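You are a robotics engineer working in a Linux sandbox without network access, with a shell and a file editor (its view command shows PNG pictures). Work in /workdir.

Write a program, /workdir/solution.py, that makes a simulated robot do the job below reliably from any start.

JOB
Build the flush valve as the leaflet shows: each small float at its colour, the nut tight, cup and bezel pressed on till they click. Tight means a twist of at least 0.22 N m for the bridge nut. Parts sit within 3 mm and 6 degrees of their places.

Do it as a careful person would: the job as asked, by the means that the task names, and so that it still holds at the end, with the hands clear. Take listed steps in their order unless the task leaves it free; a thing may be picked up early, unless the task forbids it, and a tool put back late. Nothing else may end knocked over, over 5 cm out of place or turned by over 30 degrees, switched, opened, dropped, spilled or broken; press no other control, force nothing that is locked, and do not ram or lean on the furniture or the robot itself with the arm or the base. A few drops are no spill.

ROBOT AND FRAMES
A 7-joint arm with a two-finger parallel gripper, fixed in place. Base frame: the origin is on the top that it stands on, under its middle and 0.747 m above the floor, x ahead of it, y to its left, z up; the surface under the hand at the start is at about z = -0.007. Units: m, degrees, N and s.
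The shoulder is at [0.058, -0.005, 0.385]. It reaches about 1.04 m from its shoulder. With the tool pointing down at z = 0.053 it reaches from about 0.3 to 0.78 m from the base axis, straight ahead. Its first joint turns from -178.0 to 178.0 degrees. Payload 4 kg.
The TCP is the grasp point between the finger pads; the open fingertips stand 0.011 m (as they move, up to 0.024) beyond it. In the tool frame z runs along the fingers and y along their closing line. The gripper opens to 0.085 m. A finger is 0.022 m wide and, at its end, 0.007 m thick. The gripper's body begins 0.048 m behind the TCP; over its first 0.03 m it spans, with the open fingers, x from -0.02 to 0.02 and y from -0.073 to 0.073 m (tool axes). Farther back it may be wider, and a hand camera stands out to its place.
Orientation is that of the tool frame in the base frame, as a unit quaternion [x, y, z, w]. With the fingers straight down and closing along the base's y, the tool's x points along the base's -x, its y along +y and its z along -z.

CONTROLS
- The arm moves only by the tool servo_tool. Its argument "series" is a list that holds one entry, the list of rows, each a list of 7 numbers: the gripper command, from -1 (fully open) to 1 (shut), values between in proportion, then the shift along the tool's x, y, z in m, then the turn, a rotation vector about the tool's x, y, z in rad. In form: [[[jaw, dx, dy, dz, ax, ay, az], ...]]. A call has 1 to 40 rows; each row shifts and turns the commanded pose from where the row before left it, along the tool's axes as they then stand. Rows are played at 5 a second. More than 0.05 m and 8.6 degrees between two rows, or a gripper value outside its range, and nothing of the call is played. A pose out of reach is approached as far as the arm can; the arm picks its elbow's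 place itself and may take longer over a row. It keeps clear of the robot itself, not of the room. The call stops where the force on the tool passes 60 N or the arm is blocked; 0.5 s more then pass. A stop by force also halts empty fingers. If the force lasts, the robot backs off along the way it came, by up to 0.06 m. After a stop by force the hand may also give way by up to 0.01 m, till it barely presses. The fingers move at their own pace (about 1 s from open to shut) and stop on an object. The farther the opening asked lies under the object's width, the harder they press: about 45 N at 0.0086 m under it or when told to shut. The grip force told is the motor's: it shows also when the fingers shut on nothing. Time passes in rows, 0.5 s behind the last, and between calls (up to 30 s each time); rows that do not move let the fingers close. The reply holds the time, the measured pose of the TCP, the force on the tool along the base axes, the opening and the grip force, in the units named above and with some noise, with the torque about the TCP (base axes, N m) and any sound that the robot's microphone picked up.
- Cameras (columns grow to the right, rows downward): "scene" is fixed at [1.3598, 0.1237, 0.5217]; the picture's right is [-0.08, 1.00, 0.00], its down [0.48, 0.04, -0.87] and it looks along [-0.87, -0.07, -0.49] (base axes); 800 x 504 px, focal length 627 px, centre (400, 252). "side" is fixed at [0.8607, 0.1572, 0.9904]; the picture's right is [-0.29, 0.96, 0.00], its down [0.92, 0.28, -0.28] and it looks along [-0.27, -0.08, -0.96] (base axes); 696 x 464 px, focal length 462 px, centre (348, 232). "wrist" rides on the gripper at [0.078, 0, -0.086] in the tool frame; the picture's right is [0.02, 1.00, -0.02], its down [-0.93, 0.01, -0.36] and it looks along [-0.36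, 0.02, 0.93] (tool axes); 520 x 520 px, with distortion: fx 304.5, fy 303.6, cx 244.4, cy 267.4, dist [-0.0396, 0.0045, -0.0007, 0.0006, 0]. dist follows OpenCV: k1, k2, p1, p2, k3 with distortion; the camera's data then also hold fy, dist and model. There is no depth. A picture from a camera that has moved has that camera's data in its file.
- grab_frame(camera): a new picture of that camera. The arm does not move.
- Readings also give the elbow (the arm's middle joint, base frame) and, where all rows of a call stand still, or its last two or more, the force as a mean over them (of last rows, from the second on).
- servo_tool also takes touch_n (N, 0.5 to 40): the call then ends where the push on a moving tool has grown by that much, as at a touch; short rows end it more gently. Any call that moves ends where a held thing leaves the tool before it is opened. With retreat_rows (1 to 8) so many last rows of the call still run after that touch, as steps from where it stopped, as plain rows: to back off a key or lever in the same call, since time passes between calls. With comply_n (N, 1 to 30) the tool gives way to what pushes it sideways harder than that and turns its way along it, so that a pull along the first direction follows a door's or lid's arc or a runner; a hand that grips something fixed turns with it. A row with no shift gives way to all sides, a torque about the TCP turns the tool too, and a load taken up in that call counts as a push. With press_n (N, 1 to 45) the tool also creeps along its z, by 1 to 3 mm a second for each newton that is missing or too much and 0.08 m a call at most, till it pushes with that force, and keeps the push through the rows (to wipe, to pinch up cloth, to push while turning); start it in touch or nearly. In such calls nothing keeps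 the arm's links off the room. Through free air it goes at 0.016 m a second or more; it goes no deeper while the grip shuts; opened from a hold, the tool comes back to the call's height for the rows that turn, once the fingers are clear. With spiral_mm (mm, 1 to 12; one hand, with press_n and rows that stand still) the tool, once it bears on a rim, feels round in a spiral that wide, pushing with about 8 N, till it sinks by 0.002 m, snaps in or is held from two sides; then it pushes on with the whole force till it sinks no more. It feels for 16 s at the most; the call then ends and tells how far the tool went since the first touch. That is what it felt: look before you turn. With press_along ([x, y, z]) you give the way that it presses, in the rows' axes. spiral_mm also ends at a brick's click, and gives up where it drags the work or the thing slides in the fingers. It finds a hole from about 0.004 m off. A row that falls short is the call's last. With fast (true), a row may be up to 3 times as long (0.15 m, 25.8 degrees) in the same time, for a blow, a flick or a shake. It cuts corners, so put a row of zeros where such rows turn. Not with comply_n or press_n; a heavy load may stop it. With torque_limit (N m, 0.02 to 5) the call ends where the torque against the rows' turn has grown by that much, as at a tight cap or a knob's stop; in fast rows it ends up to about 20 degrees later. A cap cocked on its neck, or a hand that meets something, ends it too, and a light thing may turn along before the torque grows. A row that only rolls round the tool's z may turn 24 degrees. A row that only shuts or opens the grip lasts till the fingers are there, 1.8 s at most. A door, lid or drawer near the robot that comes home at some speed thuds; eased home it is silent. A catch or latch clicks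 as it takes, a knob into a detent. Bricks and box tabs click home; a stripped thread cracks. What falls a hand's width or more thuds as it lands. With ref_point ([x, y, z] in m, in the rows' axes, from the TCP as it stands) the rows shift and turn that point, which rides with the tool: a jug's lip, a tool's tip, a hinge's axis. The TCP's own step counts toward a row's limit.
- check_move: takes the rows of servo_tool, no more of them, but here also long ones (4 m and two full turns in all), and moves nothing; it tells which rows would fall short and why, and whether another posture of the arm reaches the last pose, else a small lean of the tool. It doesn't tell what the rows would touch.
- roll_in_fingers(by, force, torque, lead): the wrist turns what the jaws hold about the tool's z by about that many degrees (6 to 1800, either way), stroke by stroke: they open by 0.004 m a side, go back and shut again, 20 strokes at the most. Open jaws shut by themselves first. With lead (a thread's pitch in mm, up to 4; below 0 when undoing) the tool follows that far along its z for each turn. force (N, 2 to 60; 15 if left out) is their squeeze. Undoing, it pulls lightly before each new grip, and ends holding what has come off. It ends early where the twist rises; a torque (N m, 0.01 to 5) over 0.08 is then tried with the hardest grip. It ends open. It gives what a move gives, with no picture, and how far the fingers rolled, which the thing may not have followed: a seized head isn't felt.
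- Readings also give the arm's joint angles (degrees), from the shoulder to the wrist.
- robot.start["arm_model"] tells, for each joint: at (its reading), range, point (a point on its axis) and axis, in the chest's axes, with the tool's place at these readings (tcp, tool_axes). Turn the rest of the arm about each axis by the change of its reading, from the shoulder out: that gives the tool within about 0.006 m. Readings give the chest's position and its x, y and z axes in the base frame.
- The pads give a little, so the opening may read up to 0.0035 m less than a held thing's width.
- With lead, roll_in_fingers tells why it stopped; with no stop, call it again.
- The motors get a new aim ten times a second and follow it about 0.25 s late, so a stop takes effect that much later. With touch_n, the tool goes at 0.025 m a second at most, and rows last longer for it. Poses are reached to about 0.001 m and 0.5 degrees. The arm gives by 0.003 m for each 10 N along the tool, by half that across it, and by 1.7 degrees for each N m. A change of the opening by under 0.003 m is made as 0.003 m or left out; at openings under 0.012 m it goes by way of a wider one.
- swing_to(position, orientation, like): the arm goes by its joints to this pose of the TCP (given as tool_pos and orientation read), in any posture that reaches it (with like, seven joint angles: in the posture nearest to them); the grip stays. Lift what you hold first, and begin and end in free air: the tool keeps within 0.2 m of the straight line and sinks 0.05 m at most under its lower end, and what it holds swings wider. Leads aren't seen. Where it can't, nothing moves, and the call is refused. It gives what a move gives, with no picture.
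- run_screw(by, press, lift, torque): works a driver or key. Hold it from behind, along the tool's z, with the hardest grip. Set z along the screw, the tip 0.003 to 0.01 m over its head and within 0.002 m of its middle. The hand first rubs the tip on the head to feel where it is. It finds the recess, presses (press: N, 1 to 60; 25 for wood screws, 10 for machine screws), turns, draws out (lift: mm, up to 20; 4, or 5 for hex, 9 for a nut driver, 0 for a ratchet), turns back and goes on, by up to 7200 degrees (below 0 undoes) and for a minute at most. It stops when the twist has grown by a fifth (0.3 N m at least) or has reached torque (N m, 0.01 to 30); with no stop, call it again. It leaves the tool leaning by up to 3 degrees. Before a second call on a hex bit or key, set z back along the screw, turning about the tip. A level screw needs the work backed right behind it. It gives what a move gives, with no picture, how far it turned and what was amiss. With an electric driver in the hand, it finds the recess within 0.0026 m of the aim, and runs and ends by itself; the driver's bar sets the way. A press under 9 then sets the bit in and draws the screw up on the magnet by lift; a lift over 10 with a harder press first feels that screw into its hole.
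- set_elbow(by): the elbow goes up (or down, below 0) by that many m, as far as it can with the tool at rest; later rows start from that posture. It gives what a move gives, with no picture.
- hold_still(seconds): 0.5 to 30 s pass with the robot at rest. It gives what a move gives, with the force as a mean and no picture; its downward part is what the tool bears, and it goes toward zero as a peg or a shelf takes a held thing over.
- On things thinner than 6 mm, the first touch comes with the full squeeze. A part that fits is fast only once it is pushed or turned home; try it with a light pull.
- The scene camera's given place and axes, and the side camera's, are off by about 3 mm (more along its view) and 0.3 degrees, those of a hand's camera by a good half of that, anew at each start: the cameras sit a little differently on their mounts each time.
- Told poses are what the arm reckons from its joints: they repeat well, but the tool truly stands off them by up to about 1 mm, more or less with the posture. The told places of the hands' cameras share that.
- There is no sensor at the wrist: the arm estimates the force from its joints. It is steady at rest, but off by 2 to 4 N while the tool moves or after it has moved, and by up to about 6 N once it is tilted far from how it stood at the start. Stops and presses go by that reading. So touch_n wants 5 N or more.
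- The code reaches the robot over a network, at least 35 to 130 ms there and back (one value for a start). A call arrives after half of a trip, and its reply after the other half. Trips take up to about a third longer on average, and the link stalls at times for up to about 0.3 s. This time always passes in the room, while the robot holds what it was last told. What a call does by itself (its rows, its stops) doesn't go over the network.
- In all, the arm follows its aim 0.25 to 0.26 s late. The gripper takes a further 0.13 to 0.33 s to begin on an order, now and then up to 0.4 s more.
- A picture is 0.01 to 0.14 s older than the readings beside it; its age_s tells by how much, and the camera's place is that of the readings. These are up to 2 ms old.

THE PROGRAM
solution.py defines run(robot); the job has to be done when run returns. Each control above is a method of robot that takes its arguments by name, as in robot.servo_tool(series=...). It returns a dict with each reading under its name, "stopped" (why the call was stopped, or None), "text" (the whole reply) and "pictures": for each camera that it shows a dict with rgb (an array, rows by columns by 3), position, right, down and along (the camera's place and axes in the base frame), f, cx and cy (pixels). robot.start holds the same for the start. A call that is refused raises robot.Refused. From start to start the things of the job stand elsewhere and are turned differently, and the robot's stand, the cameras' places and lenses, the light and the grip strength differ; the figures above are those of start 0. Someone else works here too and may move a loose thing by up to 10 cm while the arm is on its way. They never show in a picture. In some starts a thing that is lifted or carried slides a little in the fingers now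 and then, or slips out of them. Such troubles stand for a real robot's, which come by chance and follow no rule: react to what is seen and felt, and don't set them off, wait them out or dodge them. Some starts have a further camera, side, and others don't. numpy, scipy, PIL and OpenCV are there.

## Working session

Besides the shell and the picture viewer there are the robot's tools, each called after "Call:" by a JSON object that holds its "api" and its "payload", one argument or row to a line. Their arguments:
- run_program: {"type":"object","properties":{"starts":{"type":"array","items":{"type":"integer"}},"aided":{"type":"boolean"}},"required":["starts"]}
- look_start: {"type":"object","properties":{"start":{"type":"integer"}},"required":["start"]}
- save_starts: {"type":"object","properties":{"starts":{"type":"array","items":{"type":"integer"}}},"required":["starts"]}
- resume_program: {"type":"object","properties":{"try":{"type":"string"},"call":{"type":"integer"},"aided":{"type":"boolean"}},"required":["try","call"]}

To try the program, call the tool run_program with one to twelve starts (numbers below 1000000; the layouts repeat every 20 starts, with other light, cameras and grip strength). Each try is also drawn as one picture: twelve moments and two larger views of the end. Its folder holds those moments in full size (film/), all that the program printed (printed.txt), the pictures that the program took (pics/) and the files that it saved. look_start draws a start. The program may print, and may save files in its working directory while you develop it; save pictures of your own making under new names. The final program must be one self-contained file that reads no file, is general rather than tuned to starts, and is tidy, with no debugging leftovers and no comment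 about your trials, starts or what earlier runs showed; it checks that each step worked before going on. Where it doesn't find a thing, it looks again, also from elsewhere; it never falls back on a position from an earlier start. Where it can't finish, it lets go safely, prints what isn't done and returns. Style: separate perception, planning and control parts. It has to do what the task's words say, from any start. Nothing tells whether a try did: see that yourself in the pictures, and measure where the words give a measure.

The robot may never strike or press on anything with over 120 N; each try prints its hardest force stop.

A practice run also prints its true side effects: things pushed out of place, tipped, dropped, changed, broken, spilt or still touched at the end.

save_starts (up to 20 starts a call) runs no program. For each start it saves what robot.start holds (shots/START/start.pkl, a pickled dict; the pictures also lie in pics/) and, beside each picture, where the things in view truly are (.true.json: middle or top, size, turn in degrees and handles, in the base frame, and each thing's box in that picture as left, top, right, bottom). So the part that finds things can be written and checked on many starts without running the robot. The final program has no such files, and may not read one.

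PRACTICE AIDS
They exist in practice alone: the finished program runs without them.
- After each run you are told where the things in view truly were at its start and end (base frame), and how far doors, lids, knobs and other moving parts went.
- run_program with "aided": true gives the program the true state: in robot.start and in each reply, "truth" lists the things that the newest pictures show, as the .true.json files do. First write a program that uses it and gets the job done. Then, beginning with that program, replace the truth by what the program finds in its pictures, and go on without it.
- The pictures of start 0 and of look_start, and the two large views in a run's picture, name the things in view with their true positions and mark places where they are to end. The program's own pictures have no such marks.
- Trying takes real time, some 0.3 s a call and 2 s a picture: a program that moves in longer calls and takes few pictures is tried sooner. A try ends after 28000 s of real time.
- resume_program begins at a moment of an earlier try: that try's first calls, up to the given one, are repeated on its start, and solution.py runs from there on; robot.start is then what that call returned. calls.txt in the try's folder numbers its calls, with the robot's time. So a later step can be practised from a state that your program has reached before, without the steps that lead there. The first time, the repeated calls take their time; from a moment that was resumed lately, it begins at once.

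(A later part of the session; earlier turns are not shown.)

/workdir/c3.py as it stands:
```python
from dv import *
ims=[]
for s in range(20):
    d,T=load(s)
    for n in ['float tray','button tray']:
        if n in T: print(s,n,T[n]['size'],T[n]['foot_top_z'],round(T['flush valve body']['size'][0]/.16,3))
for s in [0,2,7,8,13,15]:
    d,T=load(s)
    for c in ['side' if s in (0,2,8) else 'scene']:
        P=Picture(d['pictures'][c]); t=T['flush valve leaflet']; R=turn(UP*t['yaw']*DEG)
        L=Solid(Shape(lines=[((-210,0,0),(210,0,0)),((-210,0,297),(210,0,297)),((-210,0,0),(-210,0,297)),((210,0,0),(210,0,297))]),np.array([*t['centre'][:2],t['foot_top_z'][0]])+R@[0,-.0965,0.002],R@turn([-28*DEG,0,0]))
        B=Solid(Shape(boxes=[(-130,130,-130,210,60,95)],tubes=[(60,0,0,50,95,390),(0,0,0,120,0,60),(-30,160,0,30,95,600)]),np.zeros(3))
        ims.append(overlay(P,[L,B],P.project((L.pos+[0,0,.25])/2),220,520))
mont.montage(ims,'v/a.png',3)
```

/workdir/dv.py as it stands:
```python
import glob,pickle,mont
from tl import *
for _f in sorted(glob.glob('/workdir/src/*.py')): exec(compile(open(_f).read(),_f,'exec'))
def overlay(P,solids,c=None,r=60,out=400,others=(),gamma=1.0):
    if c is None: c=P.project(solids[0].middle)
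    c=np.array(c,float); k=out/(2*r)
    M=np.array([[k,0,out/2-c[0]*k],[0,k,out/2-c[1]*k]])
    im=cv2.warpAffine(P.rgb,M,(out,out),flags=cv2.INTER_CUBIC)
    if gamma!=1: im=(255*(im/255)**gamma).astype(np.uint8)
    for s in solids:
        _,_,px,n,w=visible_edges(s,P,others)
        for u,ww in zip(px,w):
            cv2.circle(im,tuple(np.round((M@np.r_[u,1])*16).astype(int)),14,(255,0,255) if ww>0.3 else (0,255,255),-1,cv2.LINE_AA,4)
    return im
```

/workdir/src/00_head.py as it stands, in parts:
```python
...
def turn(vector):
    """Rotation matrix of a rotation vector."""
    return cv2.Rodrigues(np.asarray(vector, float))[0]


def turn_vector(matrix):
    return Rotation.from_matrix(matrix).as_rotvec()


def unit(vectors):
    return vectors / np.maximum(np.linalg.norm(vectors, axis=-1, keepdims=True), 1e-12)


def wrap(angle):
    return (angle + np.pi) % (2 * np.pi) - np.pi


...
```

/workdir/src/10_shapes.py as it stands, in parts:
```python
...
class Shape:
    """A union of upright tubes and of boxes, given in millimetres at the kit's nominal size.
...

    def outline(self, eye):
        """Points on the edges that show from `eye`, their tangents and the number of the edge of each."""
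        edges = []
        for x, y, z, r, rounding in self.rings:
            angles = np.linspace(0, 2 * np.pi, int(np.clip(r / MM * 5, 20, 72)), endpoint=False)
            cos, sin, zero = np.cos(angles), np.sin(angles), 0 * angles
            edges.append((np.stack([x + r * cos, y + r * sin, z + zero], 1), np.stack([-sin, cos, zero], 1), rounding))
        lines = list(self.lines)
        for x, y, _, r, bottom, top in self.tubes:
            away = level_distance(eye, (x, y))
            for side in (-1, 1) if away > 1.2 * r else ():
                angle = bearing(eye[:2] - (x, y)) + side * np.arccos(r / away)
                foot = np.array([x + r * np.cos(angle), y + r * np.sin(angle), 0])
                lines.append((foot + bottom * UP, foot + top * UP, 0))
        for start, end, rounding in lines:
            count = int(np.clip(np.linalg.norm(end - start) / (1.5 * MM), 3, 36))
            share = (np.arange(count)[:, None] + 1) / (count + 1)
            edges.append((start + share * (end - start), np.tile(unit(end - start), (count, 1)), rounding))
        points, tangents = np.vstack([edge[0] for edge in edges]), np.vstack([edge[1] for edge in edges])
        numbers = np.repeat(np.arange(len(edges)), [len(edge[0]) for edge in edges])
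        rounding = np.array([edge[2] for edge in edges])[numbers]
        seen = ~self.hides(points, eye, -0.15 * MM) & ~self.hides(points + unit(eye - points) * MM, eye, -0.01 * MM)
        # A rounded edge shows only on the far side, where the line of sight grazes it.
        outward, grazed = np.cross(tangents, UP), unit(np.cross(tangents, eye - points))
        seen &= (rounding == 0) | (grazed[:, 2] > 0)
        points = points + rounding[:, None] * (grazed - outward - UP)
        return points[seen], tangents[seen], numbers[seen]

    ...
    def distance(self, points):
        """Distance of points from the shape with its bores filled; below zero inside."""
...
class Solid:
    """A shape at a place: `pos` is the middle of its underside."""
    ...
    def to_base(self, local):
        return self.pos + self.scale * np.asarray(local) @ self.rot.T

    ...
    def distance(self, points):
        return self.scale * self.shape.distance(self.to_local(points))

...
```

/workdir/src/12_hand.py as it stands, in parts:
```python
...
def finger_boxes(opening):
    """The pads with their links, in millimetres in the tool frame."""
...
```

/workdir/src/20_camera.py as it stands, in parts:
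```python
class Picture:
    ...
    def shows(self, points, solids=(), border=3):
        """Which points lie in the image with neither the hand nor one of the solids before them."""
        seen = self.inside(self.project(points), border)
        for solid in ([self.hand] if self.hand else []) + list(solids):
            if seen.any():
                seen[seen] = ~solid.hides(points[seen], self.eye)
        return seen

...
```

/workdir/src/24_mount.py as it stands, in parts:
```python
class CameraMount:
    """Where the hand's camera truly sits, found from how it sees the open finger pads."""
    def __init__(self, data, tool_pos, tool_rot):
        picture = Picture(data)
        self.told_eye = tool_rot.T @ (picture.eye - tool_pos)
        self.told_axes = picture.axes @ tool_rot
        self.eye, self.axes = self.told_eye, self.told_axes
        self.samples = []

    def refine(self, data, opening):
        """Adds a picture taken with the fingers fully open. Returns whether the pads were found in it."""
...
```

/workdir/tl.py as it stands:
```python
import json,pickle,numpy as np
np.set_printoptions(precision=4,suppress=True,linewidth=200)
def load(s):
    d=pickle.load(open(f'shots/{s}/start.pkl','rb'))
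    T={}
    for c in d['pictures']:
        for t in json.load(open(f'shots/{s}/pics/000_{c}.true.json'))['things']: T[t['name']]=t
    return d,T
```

View /workdir/v/a.png

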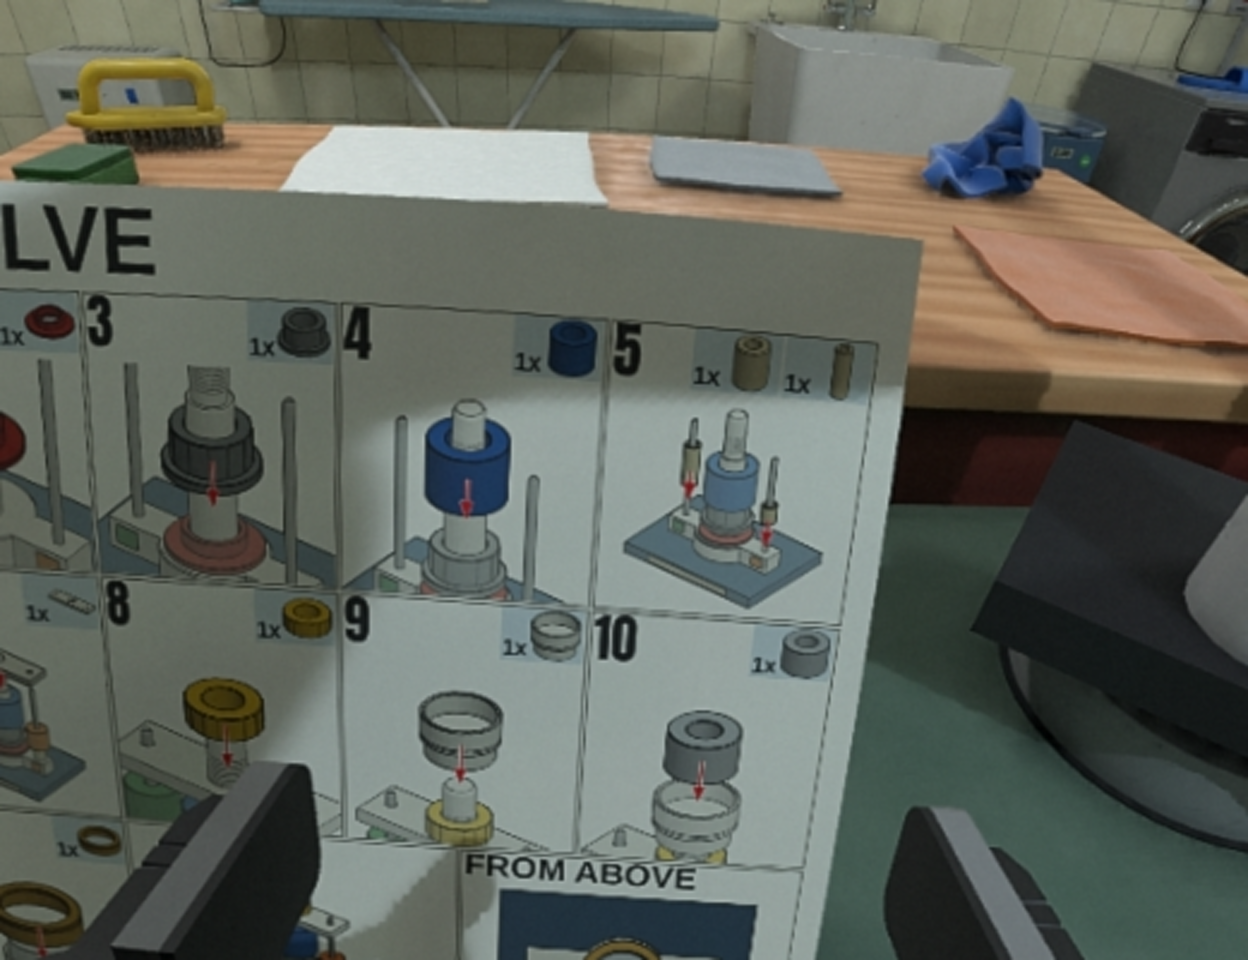

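```bash
cd /workdir; rm v/a.png; sed -i 's/\[0,2,7,8,13,15\]/[0,2,7,8,13,1]/' c3.py; python3 c3.py | tail -1
```

```text
19 float tray [0.203, 0.261, 0.012] [-0.008, 0.004] 0.938
```

View /workdir/v/a.png

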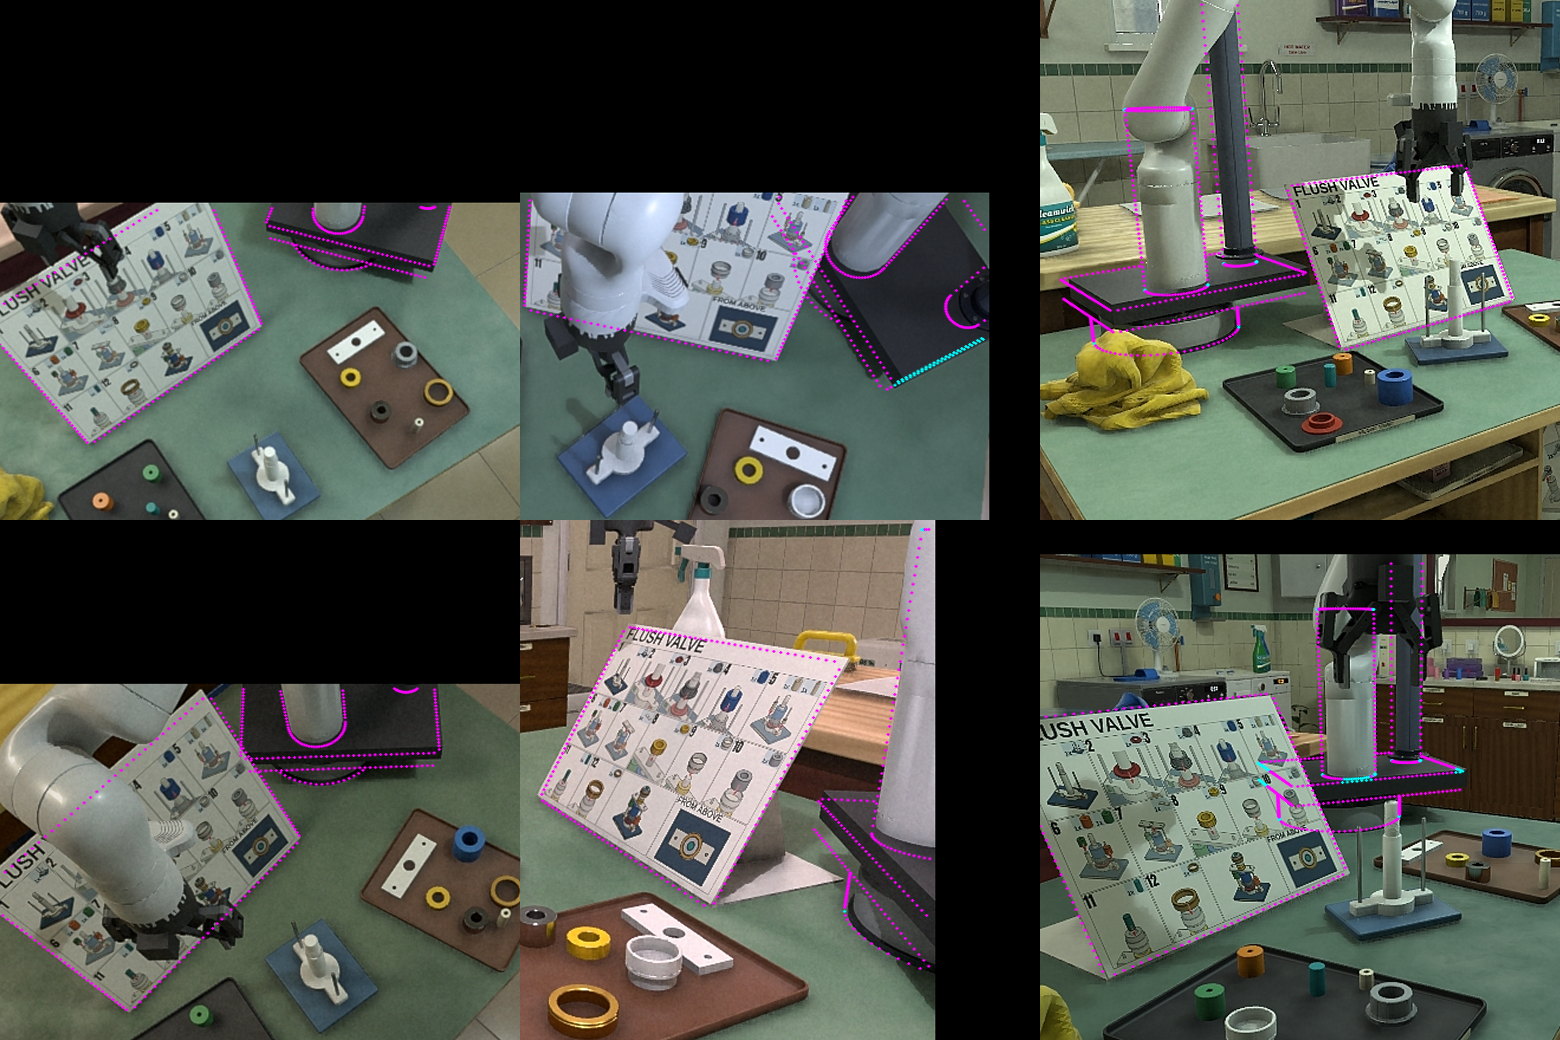

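```bash
cd /workdir; cat > src/11_kit.py <<'E'


ROD_OFFSET, ROD_TOP, SHOULDER_TOP, NECK_TOP = 50, 136.5, 123, 168
BODY = Shape(
    tubes=[(0, 0, 0, 31, 13, 30), (0, 0, 0, 13, 30, SHOULDER_TOP, 1.5), (0, 0, 0, 10, SHOULDER_TOP, NECK_TOP, 3),
           (-ROD_OFFSET, 0, 0, 3, 29, ROD_TOP, 1.8), (ROD_OFFSET, 0, 0, 3, 29, ROD_TOP, 1.8)],
    boxes=[(-79, 79, -59, 59, 0, 13, 3), (-62, 62, -12, 12, 13, 29, 2)])
LEAFLET = Shape(boxes=[(-210, 210, 0, 297, -1, 0)])
LEAFLET_SLOPE = 62 * DEG
ROBOT_STAND = Shape(boxes=[(-130, 130, -130, 210, 0, 100)], tubes=[(60, 0, 0, 50, 100, 430), (-30, 160, 0, 32, 100, 900)])
TRAY_FLOOR, TRAY_RIM = 3.8 * MM, 13 * MM
E
cat > src/30_kinematics.py <<'E'


# ======================================================================================================
# Planning
# ======================================================================================================

def tool_frame(heading, tilt=0.0):
    """Fingers down with the camera toward the heading; a tilt leans the fingertips that way too."""
    return turn(UP * heading) @ turn((0, -tilt, 0)) @ np.diag([1.0, -1.0, -1.0])


def turns_about(axis, angles):
    cross = np.cross(np.eye(3), axis)
    return np.eye(3) + np.sin(angles)[:, None, None] * cross + (1 - np.cos(angles))[:, None, None] * (cross @ cross)


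class Kinematics:
    """The arm's joints, for many postures at once."""

    def __init__(self, start):
        model = start["arm_model"]
        chest, frame = np.array(start["chest position"]), np.array(start["chest axes"])
        self.limits = np.radians(model["range"])
        self.points, self.axes = chest + np.array(model["point"]) @ frame, unit(np.array(model["axis"]) @ frame)
        self.tcp = chest + np.array(model["tcp"]) @ frame
        self.tool = turn(turn_vector((np.array(model["tool_axes"]) @ frame).T))
        self.tcp, self.tool, self.points, self.axes = (a[0] for a in self.forward(-np.radians([model["at"]])))
        self.upper_arm, self.forearm = np.diff(self.points[[1, 3, 5], 2])
        self.wrist = self.tool.T @ (self.points[5] - self.tcp)

    def forward(self, joints):
        """TCP, tool axes, and each joint's point and axis."""
        rot, shift = np.tile(np.eye(3), (len(joints), 1, 1)), np.zeros((len(joints), 3))
        points, axes = [], []
        for point, axis, angles in zip(self.points, self.axes, np.transpose(joints)):
            points.append(rot @ point + shift)
            axes.append(rot @ axis)
            rot = rot @ turns_about(axis, angles)
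            shift = points[-1] - rot @ point
        return rot @ self.tcp + shift, rot @ self.tool, np.stack(points, 1), np.stack(axes, 1)

    def follow(self, joints, pos, rot, rounds=8):
        """The postures that the smallest joint motions lead to at the given poses, and which of them get there."""
        for _ in range(rounds):
            tcp, tool, points, axes = self.forward(joints)
            miss = np.c_[pos - tcp, 0.3 * turn_vector(rot @ tool.transpose(0, 2, 1))]
            if np.abs(miss).max() < 0.3 * MM:
                break
            slopes = np.concatenate([np.cross(axes, tcp[:, None] - points), 0.3 * axes], 2)
            pull = np.linalg.solve(slopes.transpose(0, 2, 1) @ slopes + 1e-4 * np.eye(6), miss[..., None])
            step = (slopes @ pull)[..., 0]
            joints = joints + step / np.maximum(1, np.abs(step).max(1, keepdims=True) / 0.4)
        return joints, np.abs(miss).max(1) < MM

    def postures(self, pos, rot):
        """Elbow-up postures for N poses: 2N rows, with the wrist bent one way and then the other."""
        span = pos + rot @ self.wrist - self.points[1]
        a, b = self.upper_arm, self.forearm
        length = np.clip(np.linalg.norm(span, axis=1), a - b + 0.01, a + b - 0.002)
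        joints = np.zeros((len(pos), 7))
        joints[:, 0] = np.arctan2(span[:, 1], span[:, 0])
        joints[:, 1] = (np.arctan2(np.hypot(span[:, 0], span[:, 1]), span[:, 2])
                        - np.arccos((a * a + length ** 2 - b * b) / (2 * a * length)))
        joints[:, 3] = np.pi - np.arccos((a * a + b * b - length ** 2) / (2 * a * b))
        basis = np.stack([np.cross(self.axes[5], self.axes[4]), self.axes[5], self.axes[4]], 1)
        rest = basis.T @ self.tool @ self.forward(joints)[1].transpose(0, 2, 1) @ rot @ self.tool.T @ basis
        roll, bend = np.arctan2(rest[:, 1, 2], rest[:, 0, 2]), np.arccos(np.clip(rest[:, 2, 2], -1, 1))
        spin = np.arctan2(rest[:, 1, 0] - rest[:, 0, 1], rest[:, 0, 0] + rest[:, 1, 1]) - roll
        joints[:, 4:] = np.c_[roll, bend, spin * np.sign(self.axes[4] @ self.axes[6])]
        flipped = joints * (1, 1, 1, 1, 1, -1, 1) + (0, 0, 0, 0, np.pi, 0, np.pi)
        return self.follow(wrap(np.r_[joints, flipped]), np.r_[pos, pos], np.r_[rot, rot], 5)

    def slack(self, joints):
        """How far each posture is from its nearest joint limit, or from a straight elbow."""
        room = np.minimum(joints - self.limits[:, 0], self.limits[:, 1] - joints)
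        room[:, [4, 6]] = room[:, [4, 6]] / 3 - 2 * DEG
        return np.minimum(room.min(1), (joints[:, 3] - 16 * DEG) / 2)

    def forearm_points(self, joints):
        points = self.forward(joints)[2]
        share = np.linspace(0, 1, 7)[:, None]
        return points[:, None, 3] + share * (points[:, None, 5] - points[:, None, 3])
E
cat > src/32_space.py <<'E'


def fill_with_balls(shape):
    """Balls (x, y, z, radius) that fill a shape's boxes, with bare points on their corners."""
    balls = []
    for box in shape.boxes:
        radius = (box[:, 1] - box[:, 0]).min() / 2
        ticks = [np.linspace(low + radius, high - radius, int(np.ceil((high - low - 2 * radius) / radius / 1.6 - 1e-6)) + 1)
                 for low, high in box]
        for spots, size in ((ticks, radius), (box, 0.0)):
            balls += [(*centre, size) for centre in np.stack(np.meshgrid(*spots), -1).reshape(-1, 3)]
    return np.array(balls).reshape(-1, 4)


def hand_balls(opening, held=None):
    """The hand, the wrist and what the fingers hold, as balls in the tool frame."""
    balls = [fill_with_balls(Shape(boxes=HAND_BOXES + finger_boxes(opening))),
             [(0, 0, -z, 0.042 if z < 0.26 else 0.055) for z in np.arange(0.115, 0.33, 0.025)]]
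    if held is not None:
        balls.append([(*held.middle, np.hypot(held.radius, held.height / 2))])
    return np.vstack(balls)


@dataclass
class Obstacle:
    solid: Solid
    margin: float


def clearances(centres, radii, obstacles):
    """For each set of balls (first axis), the least room beyond the obstacles' margins."""
    room = np.full(centres.shape[:-1], 0.05)
    radii = np.broadcast_to(radii, room.shape)
    for obstacle in obstacles:
        solid = obstacle.solid
        near = np.linalg.norm(centres - solid.pos, axis=-1) - radii < solid.scale * solid.shape.extent + obstacle.margin + 0.03
        if near.any():
            room[near] = np.minimum(room[near], solid.distance(centres[near]) - radii[near] - obstacle.margin)
    return room.reshape(len(room), -1).min(1)


def balls_at(balls, pos, rot):
    """The balls' centres with the tool at each pose."""
    return pos[..., None, :] + balls[:, :3] @ np.swapaxes(rot, -1, -2)


@dataclass
class Reach:
    """Places that the TCP visits in turn with one orientation, and the posture that it starts them in."""
    path: np.ndarray
    rot: np.ndarray
    cost: float = 0.0
    joints: np.ndarray = None
    grasp: object = None


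class Space:
    """Tells where the arm can be without touching the things of the workplace."""

    FOREARM_RADIUS = 0.05

    def __init__(self, kinematics, place):
        self.kinematics, self.place = kinematics, place

    def room(self, pos, rot, balls, obstacles):
        centres = balls_at(balls, pos, rot)
        lowest = (centres[..., 2] - balls[:, 3]).reshape(len(centres), -1).min(1)
        return np.where(lowest < self.place.table_z, -1.0, clearances(centres, balls[:, 3], obstacles))

    def rank(self, reaches, joints_now, balls, obstacles):
        """The reaches that are clear and within the joints' ranges, cheapest first, each with its posture."""
        if not reaches:
            return []
        paths, rots = np.array([r.path for r in reaches]), np.array([r.rot for r in reaches])
        room = self.room(paths, rots[:, None], balls, obstacles)
        clear = np.flatnonzero(room > 0)
        if not len(clear):
            return []
        first, fine = self.kinematics.postures(paths[clear, 0], rots[clear])
        index, joints = np.r_[clear, clear], first
        slack, effort = self.kinematics.slack(first), np.zeros(len(first))
        for stage in range(paths.shape[1]):
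            moved, arrived = self.kinematics.follow(joints, paths[index, stage], rots[index])
            effort, joints = effort + np.abs(moved - joints).max(1), moved
            slack = np.minimum(slack, self.kinematics.slack(joints))
            fine &= arrived & (clearances(self.kinematics.forearm_points(joints), self.FOREARM_RADIUS, obstacles) > 0)
        cost = (np.array([reaches[i].cost for i in index]) + 6 * np.exp(-room[index] / (4 * MM))
                + 4 * np.exp(-np.maximum(slack, 0) / (6 * DEG)) + 0.5 * effort + 0.4 * np.abs(first - joints_now).max(1))
        return [Reach(paths[index[k]], rots[index[k]], cost[k], first[k], reaches[index[k]].grasp)
                for k in np.argsort(cost) if fine[k] and slack[k] > 1.5 * DEG]

    def is_free(self, postures, balls, obstacles):
        """Whether a run of postures never comes nearer to anything than is safe, or than its ends already are."""
        pos, rot, _, _ = self.kinematics.forward(postures)
        room = np.minimum(self.room(pos, rot, balls, obstacles),
                          clearances(self.kinematics.forearm_points(postures), self.FOREARM_RADIUS, obstacles))
        from_ends = [room[end] + 0.1 * np.linalg.norm(pos - pos[end], axis=1) - 4 * MM for end in (0, -1)]
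        return bool((room >= np.minimum(0.02, np.minimum(*from_ends))).all())

    def raised(self, joints, level):
        """Postures that take the tool up to a level, drawing it in where the arm is too short; None if none do."""
        pos, rot, _, _ = self.kinematics.forward(joints[None])
        outward = unit(pos[0] * (1, 1, 0))
        for pull in (0.0, -0.04, -0.09, 0.05):
            shift = UP * max(level - pos[0, 2], 0) + pull * outward
            run, fine = [joints], True
            for share in np.linspace(0, 1, 2 + int(np.linalg.norm(shift) / 0.025))[1:]:
                posture, arrived = self.kinematics.follow(run[-1][None], pos + share * shift, rot)
                run.append(posture[0])
                fine = fine and arrived[0]
            slack = self.kinematics.slack(np.array(run))
            if fine and slack.min() >= min(DEG, slack[0] - DEG):
                return np.array(run)
        return None

    def route(self, start, goal, balls):
        """The lowest clear way between two postures: up, across by the joints and down. Gives the upper ends."""
        obstacles = self.place.obstacles()
        for level in self.place.table_z + np.array([0.0, 0.14, 0.19, 0.24, 0.29, 0.35, 0.42, 0.5]):
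            up, down = self.raised(start, level), self.raised(goal, level)
            if up is None or down is None:
                continue
            across = np.linspace(up[-1], down[-1], 8 + int(np.abs(up[-1] - down[-1]).max() / (3 * DEG)))
            if self.is_free(np.r_[up, across, down[::-1]], balls, obstacles):
                return up[-1], down[-1]
        return None

    def swing_stops(self, start, goal):
        """Postures that split a joint move into pieces whose tool paths are nearly straight."""
        pos = self.kinematics.forward(np.linspace(start, goal, 13))[0]
        bulge = np.linalg.norm(pos - np.linspace(pos[0], pos[-1], 13), axis=1).max()
        if bulge < 0.14 and pos[:, 2].min() > min(pos[0, 2], pos[-1, 2]) - 0.03:
            return [goal]
        half = (start + goal) / 2
        return self.swing_stops(start, half) + self.swing_stops(half, goal)
E
python3 - <<'E'
s=open('/workdir/src/10_shapes.py').read()
s=s.replace('''
    def outline(self, eye):''','''        self.extent = max([*(np.hypot(np.hypot(*self.tubes[:, :2].T) + self.tubes[:, 3], self.tubes[:, 5])),
                           *np.linalg.norm(np.abs(self.boxes).max(2), axis=1)], default=0.0)

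    def outline(self, eye):''',1)
open('/workdir/src/10_shapes.py','w').write(s)
s=open('/workdir/src/24_mount.py').read()
s=s.replace('''        self.samples = []
''','''        self.samples, self.blank = [], picture
''')
s+='''
    def would_show(self, points, tool_pos, tool_rot, fingers):
        """Which points a picture from that tool pose would show clear of the fingers and of its border."""
        picture = copy.copy(self.blank)
        picture.eye, picture.axes = tool_pos + tool_rot @ self.eye, self.axes @ tool_rot.T
        picture.hand = Solid(fingers, tool_pos, tool_rot)
        return picture.shows(points, border=15)
'''
open('/workdir/src/24_mount.py','w').write(s)
E
cat > src/34_views.py <<'E'


HEADINGS = np.arange(0, 360, 15) * DEG


def plan_views(space, mount, joints_now, eye, points):
    """Ways to hold the camera at `eye` so that it shows the points, best first."""
    fingers, reaches = Shape(boxes=finger_boxes(FULL_OPENING)), []
    aim, best_ray = unit(np.mean(points, 0) - eye), unit(mount.axes[2] - 0.2 * mount.axes[1])
    for heading in HEADINGS:
        for tilt in np.arange(-20, 71, 10) * DEG:
            rot = tool_frame(heading, tilt)
            pos, off_axis = eye - rot @ mount.eye, np.arccos(min(aim @ rot @ best_ray, 1))
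            if off_axis < 25 * DEG:
                missed = 1 - mount.would_show(points, pos, rot, fingers).mean()
                reaches.append(Reach(pos[None], rot, 10 * missed + 2 * off_axis))
    return space.rank(reaches, joints_now, hand_balls(FULL_OPENING) + (0, 0, 0, 0.01), space.place.obstacles())
E
cat > src/40_arm.py <<'E'


# ======================================================================================================
# Control
# ======================================================================================================

class StepFailed(Exception):
    """A step did not work out."""


class Arm:
    """The robot's controls in the base frame. `pos` and `rot` are measured, `aim_pos` and `aim_rot` commanded."""

    MAX_ROWS = 40

    def __init__(self, robot):
        self.robot, self.jaw = robot, -1.0
        self.read(robot.start)
        self.aim_pos, self.aim_rot = self.pos, self.rot

    def read(self, reply):
        self.reply = reply
        self.pos, self.rot = np.array(reply["tool_pos"], float), Rotation.from_quat(reply["orientation"]).as_matrix()
        self.joints, self.force = np.radians(reply["joint angles"]), np.array(reply["force"], float)
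        self.opening, self.squeeze = reply["gripper_width"], reply["finger_force"]

    def call(self, control, **arguments):
        """Runs a control. Where it ended the move by itself, the next one starts from where the tool is."""
        self.read(getattr(self.robot, control)(**arguments))
        ended_early = self.reply["stopped"] or "commanded pose is now" in self.reply["text"]
        if ended_early or "press_n" in arguments or control == "roll_in_fingers":
            self.aim_pos, self.aim_rot = self.pos, self.rot
        return self.reply

    def play(self, rows, **options):
        return self.call("servo_tool", series=[[[self.jaw, *map(float, row)] for row in rows]], **options)

    def move(self, pos, rot=None, step=0.03, rest=1, **options):
        """Moves the tool in a straight line, `step` a row. Returns whether it went without being stopped."""
        rot = self.aim_rot if rot is None else rot
        shift, spin = pos - self.aim_pos, turn_vector(self.aim_rot.T @ rot)
        count = int(np.clip(np.ceil(max(np.linalg.norm(shift) / step, np.linalg.norm(spin) / (6 * DEG))),
                            1, self.MAX_ROWS - rest))
        rows = [[*(shift @ self.aim_rot @ turn(spin * k / count) / count), *(spin / count)] for k in range(count)]
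        self.aim_pos, self.aim_rot = np.array(pos, float), rot
        return not self.play(rows + [[0] * 6] * rest, **options)["stopped"]

    def grip(self, opening):
        self.jaw = float(np.clip(1 - 2 * opening / FULL_OPENING, -1, 1))
        self.play([[0] * 6])

    def swing(self, pos, rot, joints):
        """Goes to a pose by the joints. Returns whether it got there."""
        try:
            self.call("swing_to", position=pos.tolist(), orientation=Rotation.from_matrix(rot).as_quat().tolist(),
                      like=np.degrees(joints).tolist())
        except self.robot.Refused:
            return False
        if not self.reply["stopped"]:
            self.aim_pos, self.aim_rot = pos, rot
        return not self.reply["stopped"]

    def frame(self, camera):
        return self.robot.grab_frame(camera=camera)["pictures"][camera]
E
cat > e4.py <<'E'

import pickle,time
class Place:
    table_z=-0.005
    obs=[Obstacle(Solid(ROBOT_STAND,np.zeros(3)),0.02)]
    def obstacles(s): return s.obs
def run(robot):
    A=Arm(robot); K=Kinematics(robot.start); pl=Place(); S=Space(K,pl); T={t['name']:t for t in robot.start['truth']}
    M=CameraMount(robot.start['pictures']['wrist'],A.pos,A.rot); M.refine(robot.start['pictures']['wrist'],A.opening); log=[]
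    def view(eye,pts,tag):
        t=time.time(); R=plan_views(S,M,A.joints,np.array(eye),np.array(pts))
        if not R: print('no view',tag,eye); return
        r=R[0]; ro=S.route(A.joints,r.joints,hand_balls(FULL_OPENING)); t=time.time()-t
        if ro is None: print('no route',tag); return
        p=K.forward(np.array(ro))[0]
        if np.linalg.norm(p[0]-A.pos)>0.008: A.move(p[0])
        for q in S.swing_stops(A.joints,ro[1]):
            p,R_,_,_=K.forward(q[None])
            if not A.swing(p[0],R_[0],q): print('swing failed')
        A.move(r.path[0],r.rot)
        rep=robot.grab_frame(camera='wrist'); T.update({t['name']:t for t in rep['truth']}); log.append((tag,rep['pictures']['wrist'],A.opening,dict(T)))
        if np.abs(A.joints-r.joints).max()>0.15: print(tag,'posture off',np.degrees(r.joints).round(),np.degrees(A.joints).round())
    A.move(np.r_[A.pos[:2],0.42])
    for b in np.array([-60,-30,0,30,60])*DEG*(1 if A.pos[1]<0 else -1):
        u=np.array([np.cos(b),np.sin(b),0]); view(0.52*u+0.55*UP,[0.62*u],'over')
    def sol(n,sh): t=T[n]; return Solid(sh,np.array([*t['centre'][:2],t['foot_top_z'][0]]),turn(UP*t['yaw']*DEG))
    B=sol('flush valve body',BODY); pl.obs=pl.obs+[Obstacle(B,0.01)]
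    if 'flush valve leaflet' in T:
        L=sol('flush valve leaflet',LEAFLET); L=Solid(LEAFLET,L.to_base([0,-.0965,.002]),L.rot@turn([LEAFLET_SLOPE,0,0])); pl.obs.append(Obstacle(L,0.02))
    else: print('no leaflet')
    for sg in (1,-1): view(B.to_base([0,sg*0.12,0.33]),B.to_base([[x,y,z] for x in (-.08,.08) for y,z in ((-.06,0),(.06,0),(0,.17))]),'body')
    for n in ('float tray','button tray'):
        if n not in T: print('no',n); continue
        t=sol(n,BODY)
        for sg in (1,-1): view(t.to_base([0,sg*0.06,0.29]),t.to_base([[x,y,0] for x in (-.1,0,.1) for y in (-.14,0,.14)]),n)
    pickle.dump((robot.start,log),open('log.pkl','wb'))
E
cat src/*.py e4.py > solution.py; python3 -c "
from dv import *
import time
d,T=load(0); K=Kinematics(d); print(K.axes.round(3),K.points,K.wrist,K.upper_arm,K.forearm)
R=np.array([tool_frame(h,.5) for h in HEADINGS]); p=np.tile([.55,.1,.2],(24,1)); t=time.time(); q,ok=K.postures(p,R); print(time.time()-t,ok.mean(),np.degrees(q[[0,3,24,27]]).round())
print(len(hand_balls(.04)))
"
```

```text
[[ 0.  0.  1.]
 [ 0.  1.  0.]
 [-0.  0. -1.]
 [ 0.  1. -0.]
 [ 0. -0. -1.]
 [ 0.  1. -0.]
 [-0. -0. -1.]] [[ 0.06   -0.0002  0.2564]
 [ 0.06   -0.0056  0.3847]
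 [ 0.06   -0.012   0.5951]
 [ 0.0599 -0.0056  0.8055]
 [ 0.0599  0.0008  1.0139]
 [ 0.0599  0.0009  1.1199]
 [ 0.0599  0.0011  1.2874]] [ 0.      0.0002 -0.3095] 0.4207722696731993 0.3143826128018825
0.0016405582427978516 1.0 [[  17.   30.    0.  122.   88.    7. -102.]
 [  -1.   32.    0.  117.  -65.   22.  105.]
 [  17.   30.    1.  122.  -91.   -7.   77.]
 [  -1.   32.    0.  117.  116.  -23.  -75.]]
286
```

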